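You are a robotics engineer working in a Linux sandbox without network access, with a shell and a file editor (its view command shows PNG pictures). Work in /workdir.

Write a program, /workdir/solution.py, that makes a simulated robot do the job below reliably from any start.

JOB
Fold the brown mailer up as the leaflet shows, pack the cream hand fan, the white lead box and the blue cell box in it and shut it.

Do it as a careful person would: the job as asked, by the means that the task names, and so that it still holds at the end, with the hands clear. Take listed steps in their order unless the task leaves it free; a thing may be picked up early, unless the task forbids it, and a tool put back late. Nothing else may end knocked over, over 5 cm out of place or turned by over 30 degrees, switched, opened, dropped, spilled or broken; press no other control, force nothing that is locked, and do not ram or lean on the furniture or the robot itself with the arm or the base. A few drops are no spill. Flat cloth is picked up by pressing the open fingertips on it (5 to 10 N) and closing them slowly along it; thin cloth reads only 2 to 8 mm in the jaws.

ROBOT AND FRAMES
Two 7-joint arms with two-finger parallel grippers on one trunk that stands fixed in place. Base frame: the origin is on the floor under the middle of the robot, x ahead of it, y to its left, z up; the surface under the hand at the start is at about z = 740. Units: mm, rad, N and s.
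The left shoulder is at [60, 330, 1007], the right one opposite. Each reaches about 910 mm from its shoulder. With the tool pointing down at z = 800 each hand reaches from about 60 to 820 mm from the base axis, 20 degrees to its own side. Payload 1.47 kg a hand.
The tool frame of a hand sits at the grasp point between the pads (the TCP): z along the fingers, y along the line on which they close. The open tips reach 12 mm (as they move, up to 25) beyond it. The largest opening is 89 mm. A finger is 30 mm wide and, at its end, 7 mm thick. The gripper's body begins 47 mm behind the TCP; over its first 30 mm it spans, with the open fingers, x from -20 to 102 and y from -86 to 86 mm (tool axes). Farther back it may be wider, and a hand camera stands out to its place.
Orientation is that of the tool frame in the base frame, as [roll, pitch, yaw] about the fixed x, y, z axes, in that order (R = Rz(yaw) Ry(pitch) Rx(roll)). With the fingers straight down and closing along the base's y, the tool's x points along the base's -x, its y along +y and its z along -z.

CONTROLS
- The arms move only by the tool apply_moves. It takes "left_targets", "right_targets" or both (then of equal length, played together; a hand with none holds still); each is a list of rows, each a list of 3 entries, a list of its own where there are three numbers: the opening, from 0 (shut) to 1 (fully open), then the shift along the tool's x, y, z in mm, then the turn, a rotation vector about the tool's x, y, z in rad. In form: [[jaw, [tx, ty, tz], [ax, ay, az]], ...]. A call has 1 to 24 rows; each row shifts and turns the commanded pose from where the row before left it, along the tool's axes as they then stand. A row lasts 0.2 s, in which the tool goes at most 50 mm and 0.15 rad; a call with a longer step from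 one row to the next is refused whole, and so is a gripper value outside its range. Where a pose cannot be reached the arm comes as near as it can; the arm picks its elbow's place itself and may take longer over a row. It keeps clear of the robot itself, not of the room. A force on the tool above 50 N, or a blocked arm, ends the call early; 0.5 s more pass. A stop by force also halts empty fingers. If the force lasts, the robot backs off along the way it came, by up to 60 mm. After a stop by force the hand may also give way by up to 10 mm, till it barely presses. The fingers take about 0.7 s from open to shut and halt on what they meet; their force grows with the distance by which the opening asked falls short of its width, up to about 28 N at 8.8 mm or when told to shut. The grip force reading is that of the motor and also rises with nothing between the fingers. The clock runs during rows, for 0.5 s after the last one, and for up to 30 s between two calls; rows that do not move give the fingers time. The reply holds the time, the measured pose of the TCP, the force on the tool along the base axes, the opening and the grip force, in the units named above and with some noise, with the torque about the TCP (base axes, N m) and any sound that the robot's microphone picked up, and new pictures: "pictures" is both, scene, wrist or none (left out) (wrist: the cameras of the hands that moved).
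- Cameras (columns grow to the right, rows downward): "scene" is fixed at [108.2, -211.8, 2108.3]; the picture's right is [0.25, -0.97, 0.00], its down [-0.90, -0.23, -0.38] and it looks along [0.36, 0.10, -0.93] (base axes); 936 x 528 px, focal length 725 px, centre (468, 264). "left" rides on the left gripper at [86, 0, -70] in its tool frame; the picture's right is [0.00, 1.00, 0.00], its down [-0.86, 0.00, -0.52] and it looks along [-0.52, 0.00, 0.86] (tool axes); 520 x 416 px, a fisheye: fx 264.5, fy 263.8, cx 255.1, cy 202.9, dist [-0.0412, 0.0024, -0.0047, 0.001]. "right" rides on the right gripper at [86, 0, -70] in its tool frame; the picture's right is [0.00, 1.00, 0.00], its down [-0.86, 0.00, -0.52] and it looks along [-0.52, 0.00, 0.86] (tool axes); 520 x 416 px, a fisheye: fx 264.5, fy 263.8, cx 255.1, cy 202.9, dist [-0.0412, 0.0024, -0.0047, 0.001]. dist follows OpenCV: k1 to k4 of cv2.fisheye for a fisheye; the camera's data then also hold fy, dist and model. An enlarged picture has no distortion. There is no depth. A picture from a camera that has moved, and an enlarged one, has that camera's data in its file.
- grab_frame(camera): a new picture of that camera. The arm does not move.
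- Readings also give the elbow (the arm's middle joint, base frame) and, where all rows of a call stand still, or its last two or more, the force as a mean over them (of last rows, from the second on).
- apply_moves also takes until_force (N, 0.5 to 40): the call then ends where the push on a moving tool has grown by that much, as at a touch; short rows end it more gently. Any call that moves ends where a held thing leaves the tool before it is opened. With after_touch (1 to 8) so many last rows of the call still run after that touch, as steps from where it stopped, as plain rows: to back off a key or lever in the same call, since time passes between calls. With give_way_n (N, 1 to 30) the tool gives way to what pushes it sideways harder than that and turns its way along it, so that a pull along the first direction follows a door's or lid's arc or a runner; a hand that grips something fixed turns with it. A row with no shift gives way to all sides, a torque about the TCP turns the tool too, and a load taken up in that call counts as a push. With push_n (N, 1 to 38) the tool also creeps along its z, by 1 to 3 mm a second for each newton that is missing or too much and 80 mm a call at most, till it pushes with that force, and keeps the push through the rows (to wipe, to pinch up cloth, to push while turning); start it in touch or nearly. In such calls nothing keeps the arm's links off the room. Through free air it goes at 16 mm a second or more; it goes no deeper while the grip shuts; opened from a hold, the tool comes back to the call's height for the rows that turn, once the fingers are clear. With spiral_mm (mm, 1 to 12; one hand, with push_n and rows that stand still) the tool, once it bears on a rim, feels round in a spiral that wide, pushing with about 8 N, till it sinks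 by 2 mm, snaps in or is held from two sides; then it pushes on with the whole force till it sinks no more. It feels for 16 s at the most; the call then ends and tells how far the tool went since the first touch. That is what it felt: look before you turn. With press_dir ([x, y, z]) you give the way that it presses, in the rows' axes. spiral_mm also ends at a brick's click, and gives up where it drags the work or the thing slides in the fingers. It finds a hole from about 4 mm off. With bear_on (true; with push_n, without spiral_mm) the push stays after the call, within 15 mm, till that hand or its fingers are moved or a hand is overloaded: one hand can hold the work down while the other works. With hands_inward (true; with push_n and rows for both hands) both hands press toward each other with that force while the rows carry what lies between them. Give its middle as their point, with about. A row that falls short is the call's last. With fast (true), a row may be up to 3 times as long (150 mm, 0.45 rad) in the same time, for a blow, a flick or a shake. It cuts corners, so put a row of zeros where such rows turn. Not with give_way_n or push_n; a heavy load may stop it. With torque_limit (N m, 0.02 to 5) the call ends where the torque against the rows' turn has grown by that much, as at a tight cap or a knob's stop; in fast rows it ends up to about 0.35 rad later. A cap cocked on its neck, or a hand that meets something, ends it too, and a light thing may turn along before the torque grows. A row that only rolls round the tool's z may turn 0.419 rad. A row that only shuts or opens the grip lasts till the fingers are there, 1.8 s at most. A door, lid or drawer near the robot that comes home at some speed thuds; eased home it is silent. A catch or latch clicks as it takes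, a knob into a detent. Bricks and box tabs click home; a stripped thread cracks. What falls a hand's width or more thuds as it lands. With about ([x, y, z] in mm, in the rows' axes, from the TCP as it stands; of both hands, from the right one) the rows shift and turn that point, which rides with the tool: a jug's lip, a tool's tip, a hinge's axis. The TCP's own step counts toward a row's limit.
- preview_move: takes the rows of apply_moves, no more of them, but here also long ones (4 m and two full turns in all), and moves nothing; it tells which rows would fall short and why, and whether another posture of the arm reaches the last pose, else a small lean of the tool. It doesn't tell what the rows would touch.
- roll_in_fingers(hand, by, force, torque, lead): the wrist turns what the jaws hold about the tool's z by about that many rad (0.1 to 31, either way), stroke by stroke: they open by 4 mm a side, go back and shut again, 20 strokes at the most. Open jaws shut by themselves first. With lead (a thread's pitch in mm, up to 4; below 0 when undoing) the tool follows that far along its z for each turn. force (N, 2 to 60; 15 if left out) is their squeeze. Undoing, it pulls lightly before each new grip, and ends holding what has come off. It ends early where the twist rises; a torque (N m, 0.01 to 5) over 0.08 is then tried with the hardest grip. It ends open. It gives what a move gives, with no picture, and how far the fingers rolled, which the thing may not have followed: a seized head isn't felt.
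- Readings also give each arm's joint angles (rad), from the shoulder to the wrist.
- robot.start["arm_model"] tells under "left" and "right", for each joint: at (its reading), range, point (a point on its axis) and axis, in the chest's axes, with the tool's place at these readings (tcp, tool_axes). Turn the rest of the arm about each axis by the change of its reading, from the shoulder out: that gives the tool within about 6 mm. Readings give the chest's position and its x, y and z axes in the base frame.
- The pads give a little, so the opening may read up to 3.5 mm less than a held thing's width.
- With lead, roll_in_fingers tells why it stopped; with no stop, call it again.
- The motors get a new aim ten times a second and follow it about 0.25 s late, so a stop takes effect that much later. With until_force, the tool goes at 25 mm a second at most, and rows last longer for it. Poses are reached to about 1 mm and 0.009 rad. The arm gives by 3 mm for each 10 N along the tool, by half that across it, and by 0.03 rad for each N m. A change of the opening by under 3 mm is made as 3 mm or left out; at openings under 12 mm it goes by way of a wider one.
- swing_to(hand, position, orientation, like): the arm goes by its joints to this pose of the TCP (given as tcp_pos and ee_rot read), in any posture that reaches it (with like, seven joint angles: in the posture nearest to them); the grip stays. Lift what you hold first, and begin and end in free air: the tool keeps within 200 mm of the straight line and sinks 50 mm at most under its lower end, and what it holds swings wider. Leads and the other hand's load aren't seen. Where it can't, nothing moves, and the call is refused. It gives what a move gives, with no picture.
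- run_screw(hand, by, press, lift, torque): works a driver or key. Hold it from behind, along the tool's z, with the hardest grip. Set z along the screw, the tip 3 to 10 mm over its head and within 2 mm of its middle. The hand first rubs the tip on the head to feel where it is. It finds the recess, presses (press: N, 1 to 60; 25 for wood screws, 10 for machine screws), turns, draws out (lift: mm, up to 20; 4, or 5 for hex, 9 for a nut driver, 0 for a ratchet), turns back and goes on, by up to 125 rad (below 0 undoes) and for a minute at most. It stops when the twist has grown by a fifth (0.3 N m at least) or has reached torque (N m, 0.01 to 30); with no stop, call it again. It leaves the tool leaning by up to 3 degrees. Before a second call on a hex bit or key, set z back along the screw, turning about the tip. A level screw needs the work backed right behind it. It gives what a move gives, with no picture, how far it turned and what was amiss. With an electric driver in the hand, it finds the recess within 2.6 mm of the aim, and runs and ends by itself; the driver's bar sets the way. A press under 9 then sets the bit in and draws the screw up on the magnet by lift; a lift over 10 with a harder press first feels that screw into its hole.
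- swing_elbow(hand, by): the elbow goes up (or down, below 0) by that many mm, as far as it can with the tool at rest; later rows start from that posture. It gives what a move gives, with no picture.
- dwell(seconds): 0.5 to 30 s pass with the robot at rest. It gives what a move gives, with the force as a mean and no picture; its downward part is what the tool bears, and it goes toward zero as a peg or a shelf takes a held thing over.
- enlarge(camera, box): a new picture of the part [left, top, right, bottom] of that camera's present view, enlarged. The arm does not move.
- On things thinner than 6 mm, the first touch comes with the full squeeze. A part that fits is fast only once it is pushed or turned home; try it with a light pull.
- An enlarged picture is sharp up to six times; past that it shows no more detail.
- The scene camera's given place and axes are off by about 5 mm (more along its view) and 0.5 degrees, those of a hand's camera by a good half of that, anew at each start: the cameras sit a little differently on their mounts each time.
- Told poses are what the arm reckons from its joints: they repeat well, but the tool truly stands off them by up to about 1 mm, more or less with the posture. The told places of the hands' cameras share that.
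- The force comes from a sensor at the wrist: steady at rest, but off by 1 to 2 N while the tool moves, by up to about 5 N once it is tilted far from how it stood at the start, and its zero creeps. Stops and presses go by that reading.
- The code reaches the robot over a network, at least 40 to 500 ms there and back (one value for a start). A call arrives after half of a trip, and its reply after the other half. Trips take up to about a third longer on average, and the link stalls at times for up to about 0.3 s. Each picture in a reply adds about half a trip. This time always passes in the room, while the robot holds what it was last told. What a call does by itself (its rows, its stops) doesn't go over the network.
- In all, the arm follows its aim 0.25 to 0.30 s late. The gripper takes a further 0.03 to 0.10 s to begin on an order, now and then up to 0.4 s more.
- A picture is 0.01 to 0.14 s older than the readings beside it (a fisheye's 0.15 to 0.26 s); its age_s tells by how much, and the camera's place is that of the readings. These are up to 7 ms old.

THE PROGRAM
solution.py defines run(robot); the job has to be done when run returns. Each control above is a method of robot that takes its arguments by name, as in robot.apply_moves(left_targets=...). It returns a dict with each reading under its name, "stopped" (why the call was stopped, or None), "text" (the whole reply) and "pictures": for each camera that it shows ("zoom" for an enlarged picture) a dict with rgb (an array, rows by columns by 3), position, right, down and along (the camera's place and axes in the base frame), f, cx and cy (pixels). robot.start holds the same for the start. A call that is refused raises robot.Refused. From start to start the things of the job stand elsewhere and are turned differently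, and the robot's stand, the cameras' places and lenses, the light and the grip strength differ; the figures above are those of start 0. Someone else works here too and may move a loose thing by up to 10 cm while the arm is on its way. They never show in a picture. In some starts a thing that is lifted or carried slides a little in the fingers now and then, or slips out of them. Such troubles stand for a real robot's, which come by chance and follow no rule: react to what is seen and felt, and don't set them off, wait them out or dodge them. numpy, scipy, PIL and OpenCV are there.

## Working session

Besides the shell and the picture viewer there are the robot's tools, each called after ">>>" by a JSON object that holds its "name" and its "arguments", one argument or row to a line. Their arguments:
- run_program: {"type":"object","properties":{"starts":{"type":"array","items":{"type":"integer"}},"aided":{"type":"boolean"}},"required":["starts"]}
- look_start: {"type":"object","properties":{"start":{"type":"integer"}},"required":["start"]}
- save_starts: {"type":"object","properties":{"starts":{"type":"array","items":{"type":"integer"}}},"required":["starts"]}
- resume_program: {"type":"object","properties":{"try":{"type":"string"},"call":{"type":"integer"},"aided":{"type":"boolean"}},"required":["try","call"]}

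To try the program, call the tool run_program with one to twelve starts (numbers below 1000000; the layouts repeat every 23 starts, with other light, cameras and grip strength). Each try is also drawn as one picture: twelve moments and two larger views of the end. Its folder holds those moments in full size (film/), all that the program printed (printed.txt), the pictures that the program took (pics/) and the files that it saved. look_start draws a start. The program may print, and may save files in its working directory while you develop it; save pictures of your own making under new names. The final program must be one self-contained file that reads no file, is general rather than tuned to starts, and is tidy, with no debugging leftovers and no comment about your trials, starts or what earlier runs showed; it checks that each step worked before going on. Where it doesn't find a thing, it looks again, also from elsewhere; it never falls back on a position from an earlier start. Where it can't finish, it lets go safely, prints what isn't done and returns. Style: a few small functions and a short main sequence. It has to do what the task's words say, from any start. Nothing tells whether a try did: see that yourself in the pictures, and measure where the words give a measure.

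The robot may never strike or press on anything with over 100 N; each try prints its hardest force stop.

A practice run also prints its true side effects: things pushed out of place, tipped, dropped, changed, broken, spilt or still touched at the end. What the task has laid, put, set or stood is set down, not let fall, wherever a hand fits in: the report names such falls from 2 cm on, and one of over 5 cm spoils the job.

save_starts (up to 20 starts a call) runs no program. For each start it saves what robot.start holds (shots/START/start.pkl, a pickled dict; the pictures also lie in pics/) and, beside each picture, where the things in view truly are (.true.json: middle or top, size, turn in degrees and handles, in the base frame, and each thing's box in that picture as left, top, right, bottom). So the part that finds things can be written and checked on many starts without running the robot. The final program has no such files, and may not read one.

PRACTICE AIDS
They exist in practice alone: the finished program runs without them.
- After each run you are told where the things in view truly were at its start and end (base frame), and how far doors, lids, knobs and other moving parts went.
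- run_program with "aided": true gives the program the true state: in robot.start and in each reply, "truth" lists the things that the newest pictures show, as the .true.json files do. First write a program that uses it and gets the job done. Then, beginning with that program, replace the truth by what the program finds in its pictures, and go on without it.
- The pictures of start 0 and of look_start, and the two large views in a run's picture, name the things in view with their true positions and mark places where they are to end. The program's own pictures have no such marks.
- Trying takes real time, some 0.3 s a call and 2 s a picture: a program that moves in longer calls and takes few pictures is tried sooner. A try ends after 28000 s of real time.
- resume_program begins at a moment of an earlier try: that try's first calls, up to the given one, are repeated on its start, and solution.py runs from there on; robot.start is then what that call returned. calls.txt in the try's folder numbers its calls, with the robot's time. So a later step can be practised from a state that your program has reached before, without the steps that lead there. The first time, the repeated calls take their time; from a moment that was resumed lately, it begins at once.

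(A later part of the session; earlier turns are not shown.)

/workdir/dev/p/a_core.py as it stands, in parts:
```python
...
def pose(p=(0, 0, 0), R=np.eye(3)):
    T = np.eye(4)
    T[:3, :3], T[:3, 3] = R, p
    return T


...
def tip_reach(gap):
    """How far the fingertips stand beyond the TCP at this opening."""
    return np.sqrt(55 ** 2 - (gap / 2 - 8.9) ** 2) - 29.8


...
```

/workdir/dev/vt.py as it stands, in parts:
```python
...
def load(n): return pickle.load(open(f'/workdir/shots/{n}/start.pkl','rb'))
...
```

View /workdir/dev/sheet.png

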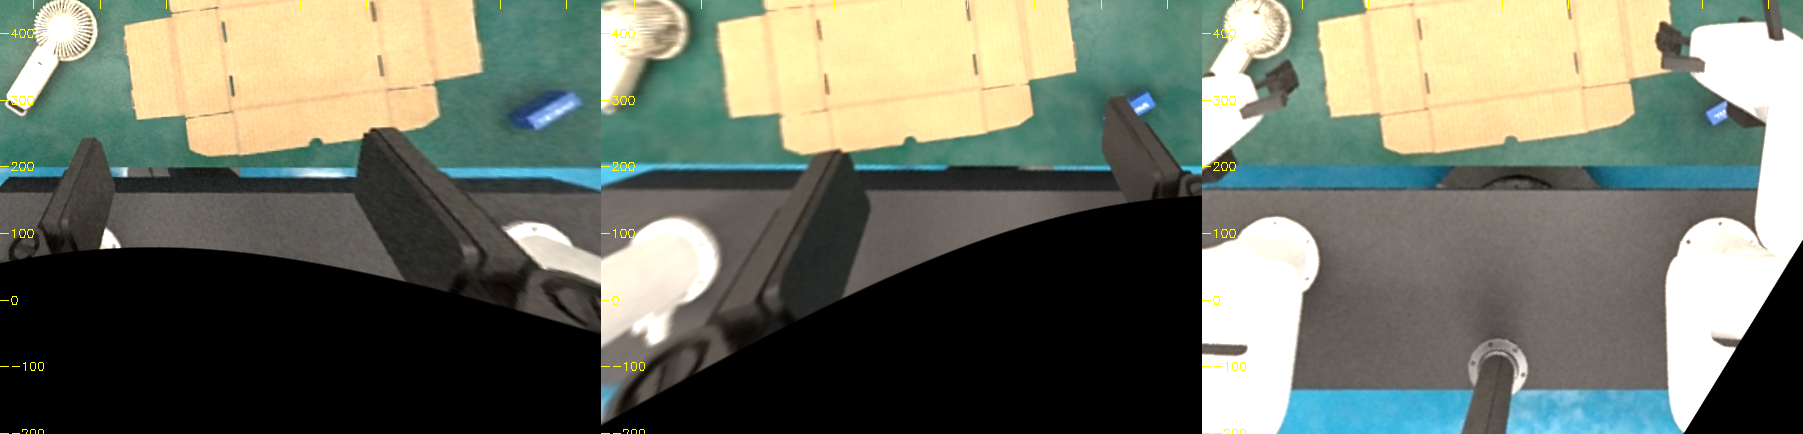

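```bash
cd /workdir; dev/cut 056_start9 '== turn the left' '== cream' 70 200 | grep -v fold_ears; echo; dev/cut 056_start4 '== lock the right' '== lock the left' 70 170 | tail -11;  echo; dev/cut 056_start13 '== shut' 'XXX' 12 300
```

```text
== turn the left ears in
LOOK [456.4  14.1 -85.8] moved [0.  0.6 0.1] miss 0.021 seen 0.99 l=-6 f=66 b=84 lfe=92 lbe=83 | true d=[ 1.2  0.5 -0.2] t0 lbe=85 lfe=81 rbe=82 rfe=82 rlw=8
== lock the right side
149 t348 fold_side:814 r[306  -9 137] F[0 0 0] g0
150 t352 pinch_front_wall:710 l[-40 -90 107] F[-1 -1  1] g70
151 t354 pinch_front_wall:711 l[-40 -77  47] F[-1 -1  1] g70
152 t356 pinch_front_wall:712 l[-38 -77  42] F[-1 -1  3] g3
153 t357 fold_side:817 l[-50 -77  82] F[-2 -2  1] g3
154 t359 fold_side:818 r[217  -9  67] F[3 0 0] g0
155 t361 fold_side:819 l[-37 -76  42] F[-2  0  3] g3 r[205 -10  69] F[ 1  0 -1] g0
156 t362 fold_side:820 l[-37 -76  42] F[-3 -3 16] g3
157 t366 fold_side:821 r[133 -10 112] F[1 1 0] g0
158 t371 fold_side:823 r[ 74 -10  10] F[-1  0  2] g0
159 t376 fold_side:824 r[124 -14  19] F[-18  -3  -2] g0
160 t377 fold_side:825 r[ 96 -10  17] F[0 0 0] g0
161 t379 fold_side:826 r[114 -10  82] F[0 0 0] g0
162 t381 fold_side:827 r[115 -10  59] F[0 0 0] g0
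163 t383 fold_side:828 r[175 -10 142] F[1 0 0] g0
164 t384 fold_side:829 l[-38 -77  25] F[-1 -1  1] g50
165 t386 fold_side:830 l[-39 -77 115] F[-1 -1  1] g50
LOOK [458.2  -5.7 -86.7] moved [19.9  0.4 -0.9] miss 0.022 seen 0.99 l=-5 f=88 b=89 ro=88 | true d=[ 1.4  2.7 -0.3] t0 lfe=81 rbe=90 rfe=90 riw=101 rlw=8 row=90 rwt=78
== lock the left side
171 t398 fold_side:814 l[-305   -9  136] F[-2 -1  3] g0
172 t402 pinch_front_wall:710 r[ 42 -91 107] F[0 1 0] g70
173 t404 pinch_front_wall:711 r[ 42 -77  47] F[0 1 0] g70
174 t405 pinch_front_wall:712 r[ 39 -77  42] F[0 1 0] g3
175 t406 fold_side:817 r[ 53 -77  62] F[0 1 0] g3
176 t408 fold_side:818 l[-215  -10   66] F[-3 -1  3] g0
177 t410 fold_side:819 l[-205  -10   69] F[-3 -1  2] g0 r[ 39 -76  43] F[1 0 2] g3
178 t412 fold_side:820 r[ 38 -75  41] F[ 1 -2 13] g3
179 t416 fold_side:821 l[-133  -10  111] F[-2 -1  1] g0
180 t420 fold_side:823 l[-74 -10  10] F[0 0 1] g0
181 t425 fold_side:824 l[-125  -13   20] F[18 -3 -2] g0 !! click, click
182 t426 fold_side:825 l[-98  -9  18] F[0 0 0] g0
183 t428 fold_side:826 l[-114  -10   82] F[-1 -1  1] g0
184 t431 fold_side:827 l[-113  -10   59] F[-1 -1  0] g0
185 t432 fold_side:828 l[-174  -10  141] F[-1 -1  0] g0
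186 t433 fold_side:829 r[ 40 -77  23] F[0 1 0] g50
187 t435 fold_side:830 r[ 40 -77 112] F[0 0 0] g50
LOOK [458.7  17.2 -86.2] moved [-22.8   1.7   0.5] miss 0.023 seen 0.99 l=-8 f=89 b=94 lo=95 | true d=[ 2.1 -0.8  0.2] t0 lbe=90 lfe=90 liw=101 low=90 lwt=78 rfe=90 rlw=8 rwt=80
== cream hand fan

166 t341 fold_side:821 r[133 -11 112] F[-1  0  1] g0
167 t345 fold_side:823 r[ 75 -10  10] F[0 0 1] g0
168 t350 fold_side:824 r[114 -13  19] F[-26  -4  -2] g0
169 t351 fold_side:825 r[ 95 -10  17] F[2 1 0] g0
170 t353 fold_side:826 r[113 -10  82] F[1 0 0] g0
171 t355 fold_side:827 r[113 -10  71] F[ 1 -1  2] g0 !! stopped in row 8 (right hand): touch
172 t356 fold_side:828 r[175 -10 141] F[1 0 0] g0
173 t358 fold_side:829 l[-39 -76  34] F[0 0 0] g50
174 t359 fold_side:830 l[-39 -77 124] F[0 0 0] g50
LOOK [455.7   4.3 -89. ] moved [ 4.5  1.2 -1.5] miss 0.017 seen 0.98 l=-6 f=91 b=92 ro=87 | true d=[0.4 1.3 0. ] t0 lfe=80 rbe=90 rfe=90 riw=92 rlw=8 row=90 rwt=88
== lock the left side

== shut the lid
243 t553 shut_lid:885 l[-192  124  143] F[ 1 -1  1] g0 r[  0  71 277] F[-1  0  0] g56 !! left hand out of reach, approached as far as the arm can: row 12 (row 12: the arm is stretched; short by 8.0 mm and 0.035 rad)
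244 t555 let_go:181 r[ -1  71 347] F[-1  0  0] g56
245 t556 let_go:181 l[-193  125  146] F[ 1 -1  1] g0 !! left hand out of reach, approached as far as the arm can: row 1 (row 1: the arm is stretched; short by 15.0 mm and 0.0 rad)
LOOK [510.7   0.  -91.3] moved [ 0.6  4.2 -0.2] miss 0.173 seen 0.68 l=90 | true d=[-0.8 -5.8  0.3] t0 lfe=90 liw=94 llw=104 low=90 lwt=86 rfe=90 riw=93 rlw=93 row=90 rwt=86 tf=56
LOOK [505.9   0.4 -91.2] moved [ 0.3 -0.6 -0.1] miss 0.046 seen 0.77 l=-1 | true d=[-0.6 -0.9  0.2] t0 lfe=90 liw=94 llw=104 low=90 lwt=86 rfe=90 riw=93 rlw=93 row=90 rwt=86 tf=56
LOOK [510.7  -0.1 -91.2] moved [ 0.7  4.2 -0. ] miss 0.173 seen 0.68 l=90 | true d=[-1.  -5.7  0.2] t0 lfe=90 liw=94 llw=104 low=90 lwt=86 rfe=90 riw=93 rlw=93 row=90 rwt=86 tf=56
LOOK [505.9   0.4 -91.2] moved [ 0.3 -0.6 -0.1] miss 0.046 seen 0.77 l=-1 | true d=[-0.6 -0.9  0.2] t0 lfe=90 liw=94 llw=104 low=90 lwt=86 rfe=90 riw=93 rlw=93 row=90 rwt=86 tf=56
LOOK [509.7  -0.8 -91.3] moved [ 1.4  3.2 -0.1] miss 0.150 seen 0.70 l=86 | true d=[-1.7 -4.7  0.3] t0 liw=94 llw=104 low=90 lwt=86 rbe=90 riw=93 rlw=93 row=90 rwt=86 tf=56
LOOK [504.2  -0.3 -91.5] moved [ 1.  -2.3 -0.4] miss 0.049 seen 0.78 l=-2 | true d=[-1.3  0.7  0.5] t0 liw=94 llw=104 low=90 lwt=86 rbe=90 riw=93 rlw=93 row=90 rwt=86 tf=56
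LOOK [509.8  -0.6 -91.2] moved [ 1.2  3.3 -0.1] miss 0.151 seen 0.70 l=86 | true d=[-1.5 -4.8  0.2] t0 liw=94 llw=104 low=90 lwt=86 rbe=90 riw=93 rlw=93 row=90 rwt=86 tf=56
LOOK [504.2  -0.3 -91.5] moved [ 1.  -2.3 -0.4] miss 0.049 seen 0.78 l=-2 | true d=[-1.3  0.8  0.5] t0 liw=94 llw=104 low=90 lwt=86 rbe=90 riw=93 rlw=93 row=90 rwt=86 tf=56
```

```bash
cd /workdir; python3 - <<'E'
exec(open('/workdir/dev/vt.py').read())
import zlib,re
def show(run,i,h):
    t=pickle.load(open(f'runs/{run}/tape.pkl','rb')); r=pickle.loads(zlib.decompress(t[i][1]))
    T=pose(r[h+'_tcp_pos'],Rot.from_euler('xyz',r[h+'_ee_rot']).as_matrix()); g=r[h+'_finger_gap']; sg=1 if (T[:3,1]@[1,0,0])<0 else -1
    print(run,i,h,'tcp',T[:3,3],'pad tip corners',[(T@[x,sg*g/2,tip_reach(g),1])[:3]-[0,0,740] for x in(-15,15)],'body',(T@[0,sg*86,-47,1])[:3]-[0,0,740], re.findall(r'out of reach.*',r['text']))
for i in (66,79,92):
    try: show('056_start10',i,'left')
    except Exception as e: print(e)
for run in ('053_start1','054_start1'):
    L=[l for l in open(f'runs/{run}/log.txt') if 'fold_front_wall' in l]
    print(''.join(x[:150] for x in L[4:8]))
    show(run,int(L[5].split()[0]),'right' if ' r[' in L[5] else 'left')
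E
grep -h "would meet the robot" runs/056_start10/log.txt | cut -c1-200; python3 - <<'E'
import pickle,zlib,glob
for d in sorted(glob.glob('/workdir/runs/05[346]*')):
    t=pickle.load(open(d+'/tape.pkl','rb')); f=[max(r['left_grasp_force'],r['right_grasp_force']) for r in (pickle.loads(zlib.decompress(b)) for n,b in t[::3])]
    print(d[-12:],sorted(f)[-3],end='; ')
E
```

```text
056_start10 66 left tcp [218.9  -9.  761.7] pad tip corners [array([178.4,  -0.4,  -3.5]), array([183.3, -30. ,  -3.5])] body [123.9 -24.7  40.2] ["out of reach, approached as far as the arm can: row 5 (row 5: the arm would meet the robot's body; short by 5.0 mm and 0.0 rad)"]
056_start10 79 left tcp [217.   -8.9 764.4] pad tip corners [array([176.6,  -0.5,  -1. ]), array([181.7, -30.1,  -1. ])] body [122.  -25.   42.3] ["out of reach, approached as far as the arm can: row 4 (row 4: the arm would meet the robot's body; short by 4.0 mm and 0.0 rad)"]
056_start10 92 left tcp [216.4  -9.3 764.4] pad tip corners [array([176. ,  -0.9,  -0.9]), array([181. , -30.5,  -1. ])] body [121.4 -25.4  42.5] ["out of reach, approached as far as the arm can: row 4 (row 4: the arm would meet the robot's body; short by 4.0 mm and 0.0 rad)"]
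52 t105 fold_front_wall:626 r[  99 -112   29] F[0 0 0] g89
53 t107 fold_front_wall:627 r[  99 -105    9] F[0 0 0] g89 !! right hand out of reach, approached as far as the arm can: row 5 (row 5: the arm would m54 t110 fold_front_wall:628 r[100 -87  51] F[ 2 -3 -4] g89
55 t113 fold_front_wall:629 r[ 98 -10  72] F[ 0 -3  3] g89

053_start1 53 right tcp [219.5   5.  760.5] pad tip corners [array([179.4,  -4.9,  -4.7]), array([183.2,  24.9,  -4.6])] body [124.   17.2  39. ] ["out of reach, approached as far as the arm can: row 5 (row 5: the arm would meet the robot's body; short by 4.0 mm and 0.0 rad)"]
66 t124 fold_front_wall:663 r[  99 -112   28] F[0 0 0] g89
67 t126 fold_front_wall:664 r[  99 -104    3] F[0 0 0] g89
68 t128 fold_front_wall:665 r[101 -88  44] F[ 3 -6 -2] g89
69 t131 fold_front_wall:666 r[ 98 -10  66] F[ 1 -3  4] g89

054_start1 67 right tcp [222.5   7.1 754.8] pad tip corners [array([182.5,  -2.9, -10.6]), array([186.4,  26.9, -10.7])] body [126.9  19.5  32.6] []
66 t128 fold_front_wall:697 l[ -98 -104   10] F[1 0 1] g89 !! left hand out of reach, approached as far as the arm can: row 5 (row 5: the arm would meet the robot's body; short by 5.0 mm and 0.0 rad)
79 t150 fold_front_wall:697 l[ -98 -105   13] F[1 0 1] g89 !! left hand out of reach, approached as far as the arm can: row 4 (row 4: the arm would meet the robot's body; short by 4.0 mm and 0.0 rad)
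92 t171 fold_front_wall:697 l[ -98 -106   13] F[ 1 -1  1] g89 !! left hand out of reach, approached as far as the arm can: row 4 (row 4: the arm would meet the robot's body; short by 4.0 mm and 0.0 ra
s/053_start1 27.8; /053_start15 28.0; s/053_start6 27.8; s/053_start8 27.9; s/054_start1 27.9; s/054_start2 23.1; s/054_start3 28.1; s/054_start4 27.8; s/054_start6 27.9; s/054_start7 27.9; /056_start10 23.6; /056_start13 28.1; s/056_start4 28.3; s/056_start6 27.8; s/056_start7 27.9; s/056_start9 20.1; 
```

```bash
cd /workdir/dev; wc -l p/*.py; cat mk; cat p/a_core.py
```

```text
  189 p/a_core.py
   62 p/b_model.py
  110 p/d_see.py
  173 p/e_find.py
  109 p/k_items.py
  187 p/m_fold.py
   65 p/n_lid.py
   48 p/x_main.py
   69 p/y_dev.py
 1012 total
#!/bin/bash
cat /workdir/dev/p/*.py > /workdir/solution.py && python3 -m py_compile /workdir/solution.py
"""Folds the brown mailer, packs the fan and the two small boxes in it and shuts it."""
from collections import namedtuple
from contextlib import suppress

import cv2
import numpy as np
from scipy.spatial.transform import Rotation as Rot

TABLE, OPEN = 740.0, 88.8
HAND = {1: 'right', -1: 'left'}
U, V, Z = np.eye(3)


def unit(v):
    return np.asarray(v, float) / np.linalg.norm(v)


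def cos(deg):
    return np.cos(np.radians(deg))


def sin(deg):
    return np.sin(np.radians(deg))


def pose(p=(0, 0, 0), R=np.eye(3)):
    T = np.eye(4)
    T[:3, :3], T[:3, 3] = R, p
    return T


def turned(axis, deg, about=(0, 0, 0)):
    R = cv2.Rodrigues(unit(axis) * np.radians(deg))[0]
    return pose(about - R @ about, R)


def step_between(A, B):
    """Shift and turn that take pose A to pose B, in A's axes."""
    D = np.linalg.inv(A) @ B
    return D[:3, 3], Rot.from_matrix(D[:3, :3]).as_rotvec()


def tip_reach(gap):
    """How far the fingertips stand beyond the TCP at this opening."""
    return np.sqrt(55 ** 2 - (gap / 2 - 8.9) ** 2) - 29.8


def tips(p, lean=(0, 0), cam=V, gap=0, off=(0, 0, 0)):
    """Hand pose with the fingertips (plus off, in tool axes) at p. The hand leans by
    lean degrees toward +u and +v, and its camera stands out toward cam."""
    z = -unit([*np.tan(np.radians(lean)), 1])
    x = unit(cam - z * (cam @ z))
    R = np.column_stack([x, np.cross(z, x), z])
    return pose(p - R @ (np.array(off) + [0, 0, tip_reach(gap)]), R)


def on_table(x, y, yaw, z=0):
    return pose((x, y, TABLE + z)) @ turned(Z, yaw)


def place_of(T):
    return [T[0, 3], T[1, 3], np.degrees(np.arctan2(T[1, 0], T[0, 0]))]


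def from_shoulder(s, T):
    return np.hypot(T[0, 3] - 60, T[1, 3] + 330 * s)


def apart(A, B):
    return np.linalg.norm(A[:3, 3] - B[:3, 3])


def between(A, B, share):
    shift, turn = step_between(A, B)
    return A @ pose(shift * share, Rot.from_rotvec(turn * share).as_matrix())


class Stuck(Exception):
    """A step has not worked."""


class Rig:
    """Both arms, moved by poses in the mailer's frame, and all that is known of the scene."""

    def __init__(self, robot):
        self.robot, self.reading = robot, robot.start
        self.aim = {s: self.measured(s) for s in HAND}
        self.gap = {s: self.opening(s) for s in HAND}
        self.error = {camera: np.zeros(6) for camera in ('scene', 'left', 'right')}
        self.box, self.edge, self.fold, self.items, self.clicks = on_table(430, 0, -90), None, {}, {}, 0

    def call(self, name, **args):
        try:
            self.reading = getattr(self.robot, name)(**args)
        except self.robot.Refused as why:
            raise Stuck(f'{name} was refused: {why}')
        self.clicks += str(self.reading.get('heard')).count('click')

    def pictures(self):
        return sorted(self.reading['pictures'].items())

    def measured(self, s):
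        r, h = self.reading, HAND[s]
        return pose(r[h + '_tcp_pos'], Rot.from_euler('xyz', r[h + '_ee_rot']).as_matrix())

    def here(self, s):
        return np.linalg.inv(self.box) @ self.aim[s]

    def opening(self, s):
        return self.reading[HAND[s] + '_finger_gap']

    def force(self, s):
        return self.box[:3, :3].T @ self.reading[HAND[s] + '_contact_force']

    def attempt(self, paths, gaps=None, speed=45, turn=0.14, rest=0, **options):
        """Take the hands through their lists of poses, all in step. Tells whether they got there."""
        paths = {s: [self.box @ T for T in (p if isinstance(p, list) else [p])] for s, p in paths.items()}
        self.gap.update(gaps or {})
        ways = {s: [self.aim[s]] for s in paths}
        for i in range(max(map(len, paths.values()))):
            legs = {s: (ways[s][-1], p[min(i, len(p) - 1)]) for s, p in paths.items()}
            n = int(max(np.max(np.linalg.norm(step_between(*leg), axis=1) / [speed, turn]) for leg in legs.values()) + 0.999) or 1
            for s, leg in legs.items():
                ways[s] += [between(*leg, k / n) for k in range(1, n + 1)]
        ways = {s: way + way[-1:] * rest for s, way in ways.items()}
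        last = len(ways[s]) - 1
        for first in range(0, last, 24):
            parts = {s: way[first:first + 25] for s, way in ways.items()}
            rows = {HAND[s] + '_targets': [[min(1.0, self.gap[s] / OPEN), *(x.tolist() for x in step_between(A, B))]
                                           for A, B in zip(part, part[1:])] for s, part in parts.items()}
            self.call('apply_moves', **rows, **{k: v for k, v in options.items() if k != 'pictures' or first + 24 >= last})
            off = max(apart(part[-1], self.measured(s)) for s, part in parts.items())
            short = self.reading['stopped'] or 'out of reach' in self.reading['text'] and off > 6
            for s, part in parts.items():
                self.aim[s] = self.measured(s) if short or 'push_n' in options else part[-1]
            if short:
                return False
        return True

    def move(self, paths, gaps=None, **options):
        if not self.attempt(paths, gaps, **options):
            raise Stuck(self.reading['stopped'] or 'an arm falls short of its aim')

    def shift(self, s, d, **options):
        self.move({s: pose(d) @ self.here(s)}, **options)

    def grip(self, s, gap):
        self.attempt({s: self.here(s)}, {s: gap})
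        return self.opening(s)

    def bear(self, s, T, force, rest):
        self.attempt({s: T}, rest=rest, push_n=force, bear_on=True, press_dir=(-self.aim[s][2, :3]).tolist())

    def press(self, s, T, force=15, braced=(0, 0, 0)):
        """Bring the tips down to T and keep bearing on what lies there, braced against a coming push."""
        self.move({s: pose(4 * Z) @ T}, speed=12)
        self.bear(s, self.here(s), force, 4)
        self.bear(s, pose((self.force(s) - braced) * [0.45, 0.45, 0]) @ self.here(s), force, 2)

    def lift(self, s, d):
        """Leave a contact; the arm's give is then gone from its reading."""
        self.shift(s, d)
        self.aim[s] = self.measured(s)

    def raise_elbow(self, s):
        with suppress(Stuck):
            self.call('swing_elbow', hand=HAND[s], by=200)

    def holds(self, s):
        return self.gap[s] == 0 and self.opening(s) > 12

    def let_go(self):
        """Set down what is carried, free both hands and draw them back along their fingers."""
        for s in HAND:
            self.aim[s] = self.measured(s)
            if self.holds(s):
                self.attempt({s: pose((20 - self.here(s)[2, 3]) * Z) @ self.here(s)}, speed=5, until_force=4)
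            if self.gap[s] == 0 and self.opening(s) > 1.5:
                self.grip(s, self.opening(s) + 16)
        for s in sorted(HAND, key=lambda s: -self.here(s)[2, 3]):
            self.attempt({s: self.here(s) @ pose(-70 * Z)}, speed=20)

    def swing(self, s, T):
        """Go to T by the joints, into a posture with the elbow up and the wrist unwound."""
        T = self.box @ T
        aside = np.arctan2(T[1, 3] + 330 * s, T[0, 3] - 60)
        self.call('swing_to', hand=HAND[s], position=T[:3, 3].tolist(), like=[s * aside + 0.2, 0.1, -0.2, 2.1, 0, 1.0, aside],
                  orientation=Rot.from_matrix(T[:3, :3]).as_euler('xyz').tolist())
        self.aim[s] = self.measured(s)
```

```bash
cd /workdir/dev; cat p/b_model.py p/m_fold.py
```

```text
# The mailer's frame: u to the right, v toward the lid, z up, from the middle of the floor's underside.
HALF_U, HALF_V, CARD, WALL, FLAP_END = 118.2, 76.4, 2.8, 67.0, 259.5
PANELS = {  # parent, a point of the crease, and the outline of the flat blank's right half
    'floor': (None, None, [(0, -76.4), (118.2, -76.4), (118.2, 76.4), (0, 76.4)]),
    'front': ('floor', -HALF_V * V, [(0, -76.4), (115.1, -76.4), (115.1, -143.5), (11, -143.5), (0, -133)]),
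    'back': ('floor', HALF_V * V, [(0, 76.4), (115.1, 76.4), (115.1, 144.9), (0, 144.9)]),
    'front_ear': ('front', 115.1 * U, [(115.1, -78), (186.5, -78), (186.5, -126), (162, -138.5), (115.1, -142)]),
    'back_ear': ('back', 115.1 * U, [(115.1, 78), (186.5, 78), (186.5, 126), (162, 138.5), (115.1, 142)]),
    'outer': ('floor', HALF_U * U, [(118.2, -76.4), (186.2, -76.4), (186.2, 76.4), (118.2, 76.4)]),
    'top': ('outer', 186.2 * U, [(186.2, -73), (193.1, -73), (193.1, 73), (186.2, 73)]),
    'inner': ('top', 193.1 * U, [(193.1, -73), (258, -71), (260.5, -50), (260.5, 50), (258, 71), (193.1, 73)]),
    'lid': ('back', 144.9 * V, [(0, 144.9), (107.5, 144.9), (107.5, 294), (0, 294)]),
    'wing': ('lid', 107.5 * U, [(107.5, 147), (122, 150), (144, 170), (165.5, 207), (165.5, 266), (107.5, 287)]),
    'tuck': ('lid', 294 * V, [(0, 294), (102.5, 294), (102.5, 337), (95, 350), (82, 356), (0, 356)])}


def panel(name, s=1, **fold):
    """Pose of a panel on side s, with the named creases bent by so many degrees."""
    parent, crease, _ = PANELS[name]
    if parent is None:
        return np.eye(4)
    crease = crease * [s, 1, 1]
    bend = fold.get(name, fold.get(f'{HAND[s]}_{name}', 0))
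    return panel(parent, s, **fold) @ turned((crease[1], -crease[0], 0), bend, crease + CARD / 2 * Z)


def slab(outline, low, high):
    return np.array([(x, y, z, 1.0) for x, y in outline for z in (low, high)])


def mailer_solids(place, **fold):
    return [slab(outline, 0, CARD) * [s, 1, 1, 1] @ (place @ panel(name, s, **fold)).T
            for name, (_, _, outline) in PANELS.items() for s in HAND]


def against(P, at, lean, cam=V):
    """Shut fingertips against the outer face of the panel with pose P, at a point of the flat blank."""
    T, outside = tips((P @ [*at, CARD / 2, 1])[:3], lean, cam), -P[:3, 2]
    return pose(outside * (3 + np.abs(outside @ T[:3, :2]) @ [13, 5])) @ T



def bar(first, last, width, low, high):
    return slab([(x, y) for x in (first, last) for y in (-width / 2, width / 2)], low, high)


def disc(x, radius, low, high):
    return slab([(x + radius * cos(a), radius * sin(a)) for a in range(0, 360, 15)], low, high)


# Hand, colours, convex solids, the grip (along the item, width, height of the tips) and the place in the mailer (u, v, turn, lean).
Item = namedtuple('Item', 'hand colours solids along width height berth')
ITEMS = {
    'cream hand fan': Item(-1, ['pale'], [np.vstack([disc(49.5, 47, 3, 8), disc(49.5, 35, 0, 41)]),
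                                          np.vstack([bar(-93, 10, 36, 2, 8), bar(-76, 10, 36, 8, 28)])], -18, 36, 8, (-10, 6, 210, -9)),
    'white lead box': Item(1, ['pale'], [bar(-37, 37, 30, 0, 20)], 0, 30, 11, (56, -47, 0, -15)),
    'blue cell box': Item(1, ['blue', 'pale'], [bar(-37, 37, 22, 0, 22)], 8, 22, 11, (57, -4, 17, 0))}


def item_solids(name, place):
    return [corners @ place.T for corners in ITEMS[name].solids]


def lifting_side(rig):
    """The side on which the front wall lies nearer to the table's edge; if it is about level, that of the farther arm."""
    return 1 if rig.box[:3, 0] @ rig.edge[:3, 1] < np.clip(rig.box[1, 3] / 1000, -0.06, 0.06) else -1


def overhanging(rig):
    """Where the blank has to lie for a finger to get under the end of its front wall, past the table's
    edge and at an easy distance from the lifting arm's shoulder."""
    s, (along, inward) = lifting_side(rig), rig.edge[:3, :2].T
    end = np.linalg.inv(rig.edge) @ rig.box @ [s * 98, -HALF_V - WALL, 0, 1]
    room = np.interp(rig.edge[:3, 3] @ inward, [210, 260], [12, 18])
    place = pose(-(end[1] + room + 15 * abs(rig.box[:3, 0] @ inward)) * inward) @ rig.box
    while from_shoulder(s, place @ pose((s * 98, -205, 0))) < 365:
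        place = pose(-s * 2 * along) @ place
    return place


def working_spot(rig, deepest=175):
    """The place within easy reach of both arms, no further from the edge than the flat lid has room for."""
    inward = rig.edge[:3, 1]
    edge = rig.edge[:3, 3] @ inward
    return pose(inward * np.clip(450, edge + 95, edge + deepest) + TABLE * Z, rig.edge[:3, :3])


def drag_to_edge(rig):
    for _ in range(7):
        s, way = -lifting_side(rig), step_between(rig.box, overhanging(rig))[0]
        if abs(rig.edge[:3, 1] @ rig.box[:3, :3] @ way) < 4 and np.linalg.norm(way) < 15:
            return
        touch = tips((0, 60, CARD), gap=OPEN)
        rig.move({s: pose(25 * Z) @ touch}, {s: OPEN})
        rig.press(s, touch, 6)
        rig.note('drag', way)  # DEV
        rig.attempt({s: pose(1.4 * way + 2 * unit(way)) @ rig.here(s)}, speed=5, push_n=6)
        rig.lift(s, 40 * Z)
        look(rig)
    raise Stuck("the blank does not slide to the table's edge")


def fold_front_wall(rig):
    """One finger of the open hand dips past the table's edge, feels for the wall, lifts it and creases it down over the floor."""
    def at(deg, deeper=0):
        tip_on = deg > 72
        p = panel('front', front=deg) @ [s * 98, -HALF_V - WALL + 10 * tip_on + deeper, 0, 1]
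        return tips(p[:3], (0, -18), -s * U, OPEN, (0, -s * OPEN / 2, 0 if tip_on else -10))
    drag_to_edge(rig)
    s = lifting_side(rig)
    holder, beyond = tips((-s * 25, 42, CARD + 6), (-s * 25, 0), -s * U, 64), at(0, -4)
    rig.move({s: pose(70 * Z) @ beyond @ pose(-25 * Z), -s: pose(30 * Z) @ holder}, {s: OPEN, -s: 64})
    rig.press(-s, holder, 20, 2 * V)
    rig.move({s: beyond @ pose(-25 * Z)})
    rig.move({s: beyond}, speed=5, until_force=5)
    rig.attempt({s: at(0, 12)}, speed=1.5, until_force=3)
    felt = rig.here(s)[1, 3] - at(0)[1, 3]
    rig.note('felt', felt)  # DEV
    rig.move({s: [at(deg, np.interp(deg, [15, 45], [felt + 1, 1])) for deg in range(5, 41, 5)]}, speed=8)
    rig.move({s: [at(deg) for deg in range(48, 121, 8)]}, speed=12)
    rig.move({s: [at(deg) for deg in range(124, 153, 4)]}, rest=2)
    rig.move({s: [at(deg) for deg in range(132, 59, -20)] + [pose(60 * Z) @ at(60)]})
    rig.lift(-s, 110 * Z)


def pinch_front_wall(rig, s, u=60, lean=18):
    grasp = tips((s * u, -HALF_V, 42), (s * lean, 0), s * U)
    rig.move({s: pose((0, -14, 60)) @ grasp}, {s: 70}, rest=1)
    rig.move({s: [pose(-10 * V) @ grasp, grasp]}, speed=25)
    if not 1 < rig.grip(s, 0) < 7:
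        raise Stuck('the front wall is not between the fingers')
    return grasp


def slide(rig, s, place):
    """Slide the mailer to a place by its front wall. The hand keeps its grip."""
    grasp = pinch_front_wall(rig, s)
    rig.box = place
    rig.move({s: [pose(Z) @ grasp, grasp], -s: lookout(-s)}, speed=25, turn=0.07, rest=2, pictures='wrist')
    measure(rig, rig.pictures(), {'front': 90, 'back': rig.fold['back'], 'lid': rig.fold['lid']})
    rig.fold['front'] = 70
    return rig.here(s)


def centre(rig):
    spot = working_spot(rig, 270)
    shift, turn = step_between(rig.box, spot)
    if np.linalg.norm(shift) > 30 or abs(turn[2]) > 0.15:
        slide(rig, -1, spot)
        rig.grip(-1, 50)
        rig.lift(-1, 90 * Z)
        look(rig, back=90)


def behind_lid(s, deg, u, r, lean):
    """Shut fingertips against the outside of the back wall or lid, which stand at deg, r from the floor's crease."""
    back = np.interp(deg, [110, 165], [15, 6])
    return tips((s * u, HALF_V + r * cos(deg) + back * sin(deg), r * sin(deg) - back * cos(deg)), (s * lean[0], lean[1]))


def under_wing(s, deg):
    return behind_lid(s, deg, np.interp(deg, [50, 90], [130, 88]), 155, (np.interp(deg, [35, 95], [68, 50]), np.interp(deg, [35, 95], [-20, 30])))


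def raise_lid(rig, s):
    """The other hand slides the blank to the working spot by its front wall and tips it up, so that
    hand s gets under the lid's wing and can raise the lid and the back wall together."""
    grasp, under = slide(rig, -s, working_spot(rig)), under_wing(s, 32)
    rig.move({-s: turned(V, -s * 21, -s * FLAP_END * U) @ grasp, s: pose((s * 110, -90, 130)) @ under}, {s: 0}, speed=30)
    rig.move({s: [pose((s * 90, 0, 60)) @ under, pose((s * 60, 0, 6)) @ under]})
    rig.move({s: under}, speed=20)
    rig.move({-s: grasp}, speed=15)
    rig.grip(-s, 60)
    holder = tips((-s * 25, -5, CARD + 4), (-s * 20, -14), -s * U)
    rig.shift(-s, 80 * Z)
    rig.move({-s: [pose(120 * Z) @ holder, pose(50 * Z) @ holder]}, {-s: 0})
    rig.press(-s, holder)
    rig.move({s: [under_wing(s, deg) for deg in range(35, 96, 10)]}, speed=20, rest=1)
    rig.move({s: [under_wing(s, deg) for deg in range(85, 34, -10)]}, speed=30)
    rig.lift(-s, 110 * Z)


def fold_back_wall(rig, s):
    """Crease the back wall down over the floor, so that it stays upright when it has sprung back."""
    raise_lid(rig, s)
    holder = tips((-s * 166, -10, CARD + 7), (-s * 36, 0), V - s * U)
    rig.move({-s: [pose((-s * 20, 0, 100)) @ holder, pose(20 * Z) @ holder]})
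    rig.press(-s, holder, 20, -3 * V)
    over = [behind_lid(s, 97, 30, 120, (38, 32)), behind_lid(s, 100, -30, 80, (30, 26))]
    over += [behind_lid(s, deg, -40, 54, (22, np.interp(deg, [104, 140], [22, 0]))) for deg in range(106, 171, 8)]
    rig.move({s: [under_wing(s, deg) for deg in range(45, 96, 10)] + over[:3]}, speed=20)
    rig.move({s: over[3:]}, speed=5, rest=2)
    rig.call('dwell', seconds=7)
    rig.move({s: over[-2:1:-2] + [behind_lid(s, 82, 0, 80, (25, 24)), behind_lid(s, 76, 230, 110, (28, 15))]}, speed=30)
    rig.lift(-s, (-s * 30, 0, 110))


def fold_ears(rig, s):
    """Walk the shut fingertips round each ear's hinge until it lies close to its wall.
    The other hand holds the floor down, and its body keeps the lid from tipping forward."""
    def back(deg):
        at = s * (115 + np.interp(deg, [-60, 0, 90], [52, 63, 50])), 114
        return against(panel('back_ear', s, back=87, back_ear=deg), at, (s * 34, np.interp(deg, [-60, 0, 120, 165], [4, -4, -14, -26])), s * U)

    def front(deg):
        return against(panel('front_ear', s, front=68, front_ear=deg), (s * 167, -105), (s * 15, 0), s * U)

    holder = tips((-s * 65, 14, CARD), cam=-s * U)
    rig.move({-s: [pose((-s * 150, -20, 120)) @ holder, pose((-s * 40, -50, 100)) @ holder, pose((0, -25, 40)) @ holder],
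              s: [pose((s * 100, -120, 60)) @ back(-75), pose((s * 80, 30, 40)) @ back(-75)]}, {s: 0, -s: 0})
    rig.press(-s, holder, 18)
    rig.move({s: pose((0, 30, 40)) @ back(-75)})
    for ear, first, last in ((back, -75, 166), (front, -45, 160)):
        rig.move({s: pose((105 - ear(first)[2, 3]) * Z) @ ear(first)}, rest=1)
        rig.move({s: ear(first)}, speed=25)
        rig.move({s: [ear(deg) for deg in [*range(first, last, 15), last]]}, speed=15, rest=1)
        rig.move({s: [ear(135), ear(105), ear(70), pose((s * 50, 0, 70)) @ ear(60)]})
    rig.lift(-s, (-s * 40, -50, 100))


def fold_side(rig, s):
    """Raise the side flap, roll its inner wall over the ears and push its tabs along the floor until they click home."""
    def under(deg):
        spin = np.interp(deg, [50, 90], [0, 90])
        return against(panel('outer', s, outer=deg), (s * 228, -10), (s * np.interp(deg, [40, 90], [62, 25]), 0), cos(spin) * V + s * sin(spin) * U)

    def over(deg):
        P = panel('inner', s, outer=90, top=min(deg, 95), inner=max(deg - 95, 0))
        return against(P, (s * np.interp(deg, [0, 90, 120, 150], [228, 233, 236, 247]), -10), (s * np.interp(deg, [0, 60, 150], [25, 15, -12]), 0), s * U)

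    start = tips((s * 216, -10, 66), (s * 62, 0))
    rig.move({s: pose((s * 90, 0, 70)) @ start}, {s: 0})
    grasp = pinch_front_wall(rig, -s, 38, 25)
    pivot = HALF_U if rig.fold.get(HAND[-s] + '_outer', 0) > 45 else FLAP_END
    rig.move({-s: turned(V, -s * np.degrees(np.arcsin(92 / (pivot + 228))), -s * pivot * U) @ grasp}, speed=30)
    rig.move({s: [pose((s * 60, 0, 5)) @ start, start]}, speed=25)
    rig.move({-s: grasp, s: under(42)}, speed=12)
    rig.bear(-s, grasp, 15, 3)
    rig.move({s: [under(deg) for deg in range(50, 91, 10)]}, speed=15)
    low, seat = tips((s * 75, -10, 9), (-s * 14, 0), s * U), tips((s * 114, -10, 72), cam=s * U)
    rig.move({s: [over(deg) for deg in range(15, 156, 10)] + [low]}, speed=12)
    rig.attempt({s: low}, rest=20, push_n=27, press_dir=(low[:3, :3].T @ unit([s, 0, 0.15])).tolist())
    rig.lift(s, -s * 40 * U)
    rig.move({s: [pose((-s * 30, 0, 15)) @ seat, pose(10 * Z) @ seat]}, speed=25)
    rig.attempt({s: pose(-12 * Z) @ seat}, speed=3, until_force=15)
    rig.move({s: pose((s * 60, 0, 70)) @ seat})
    rig.grip(-s, 50)
    rig.lift(-s, 90 * Z)
```

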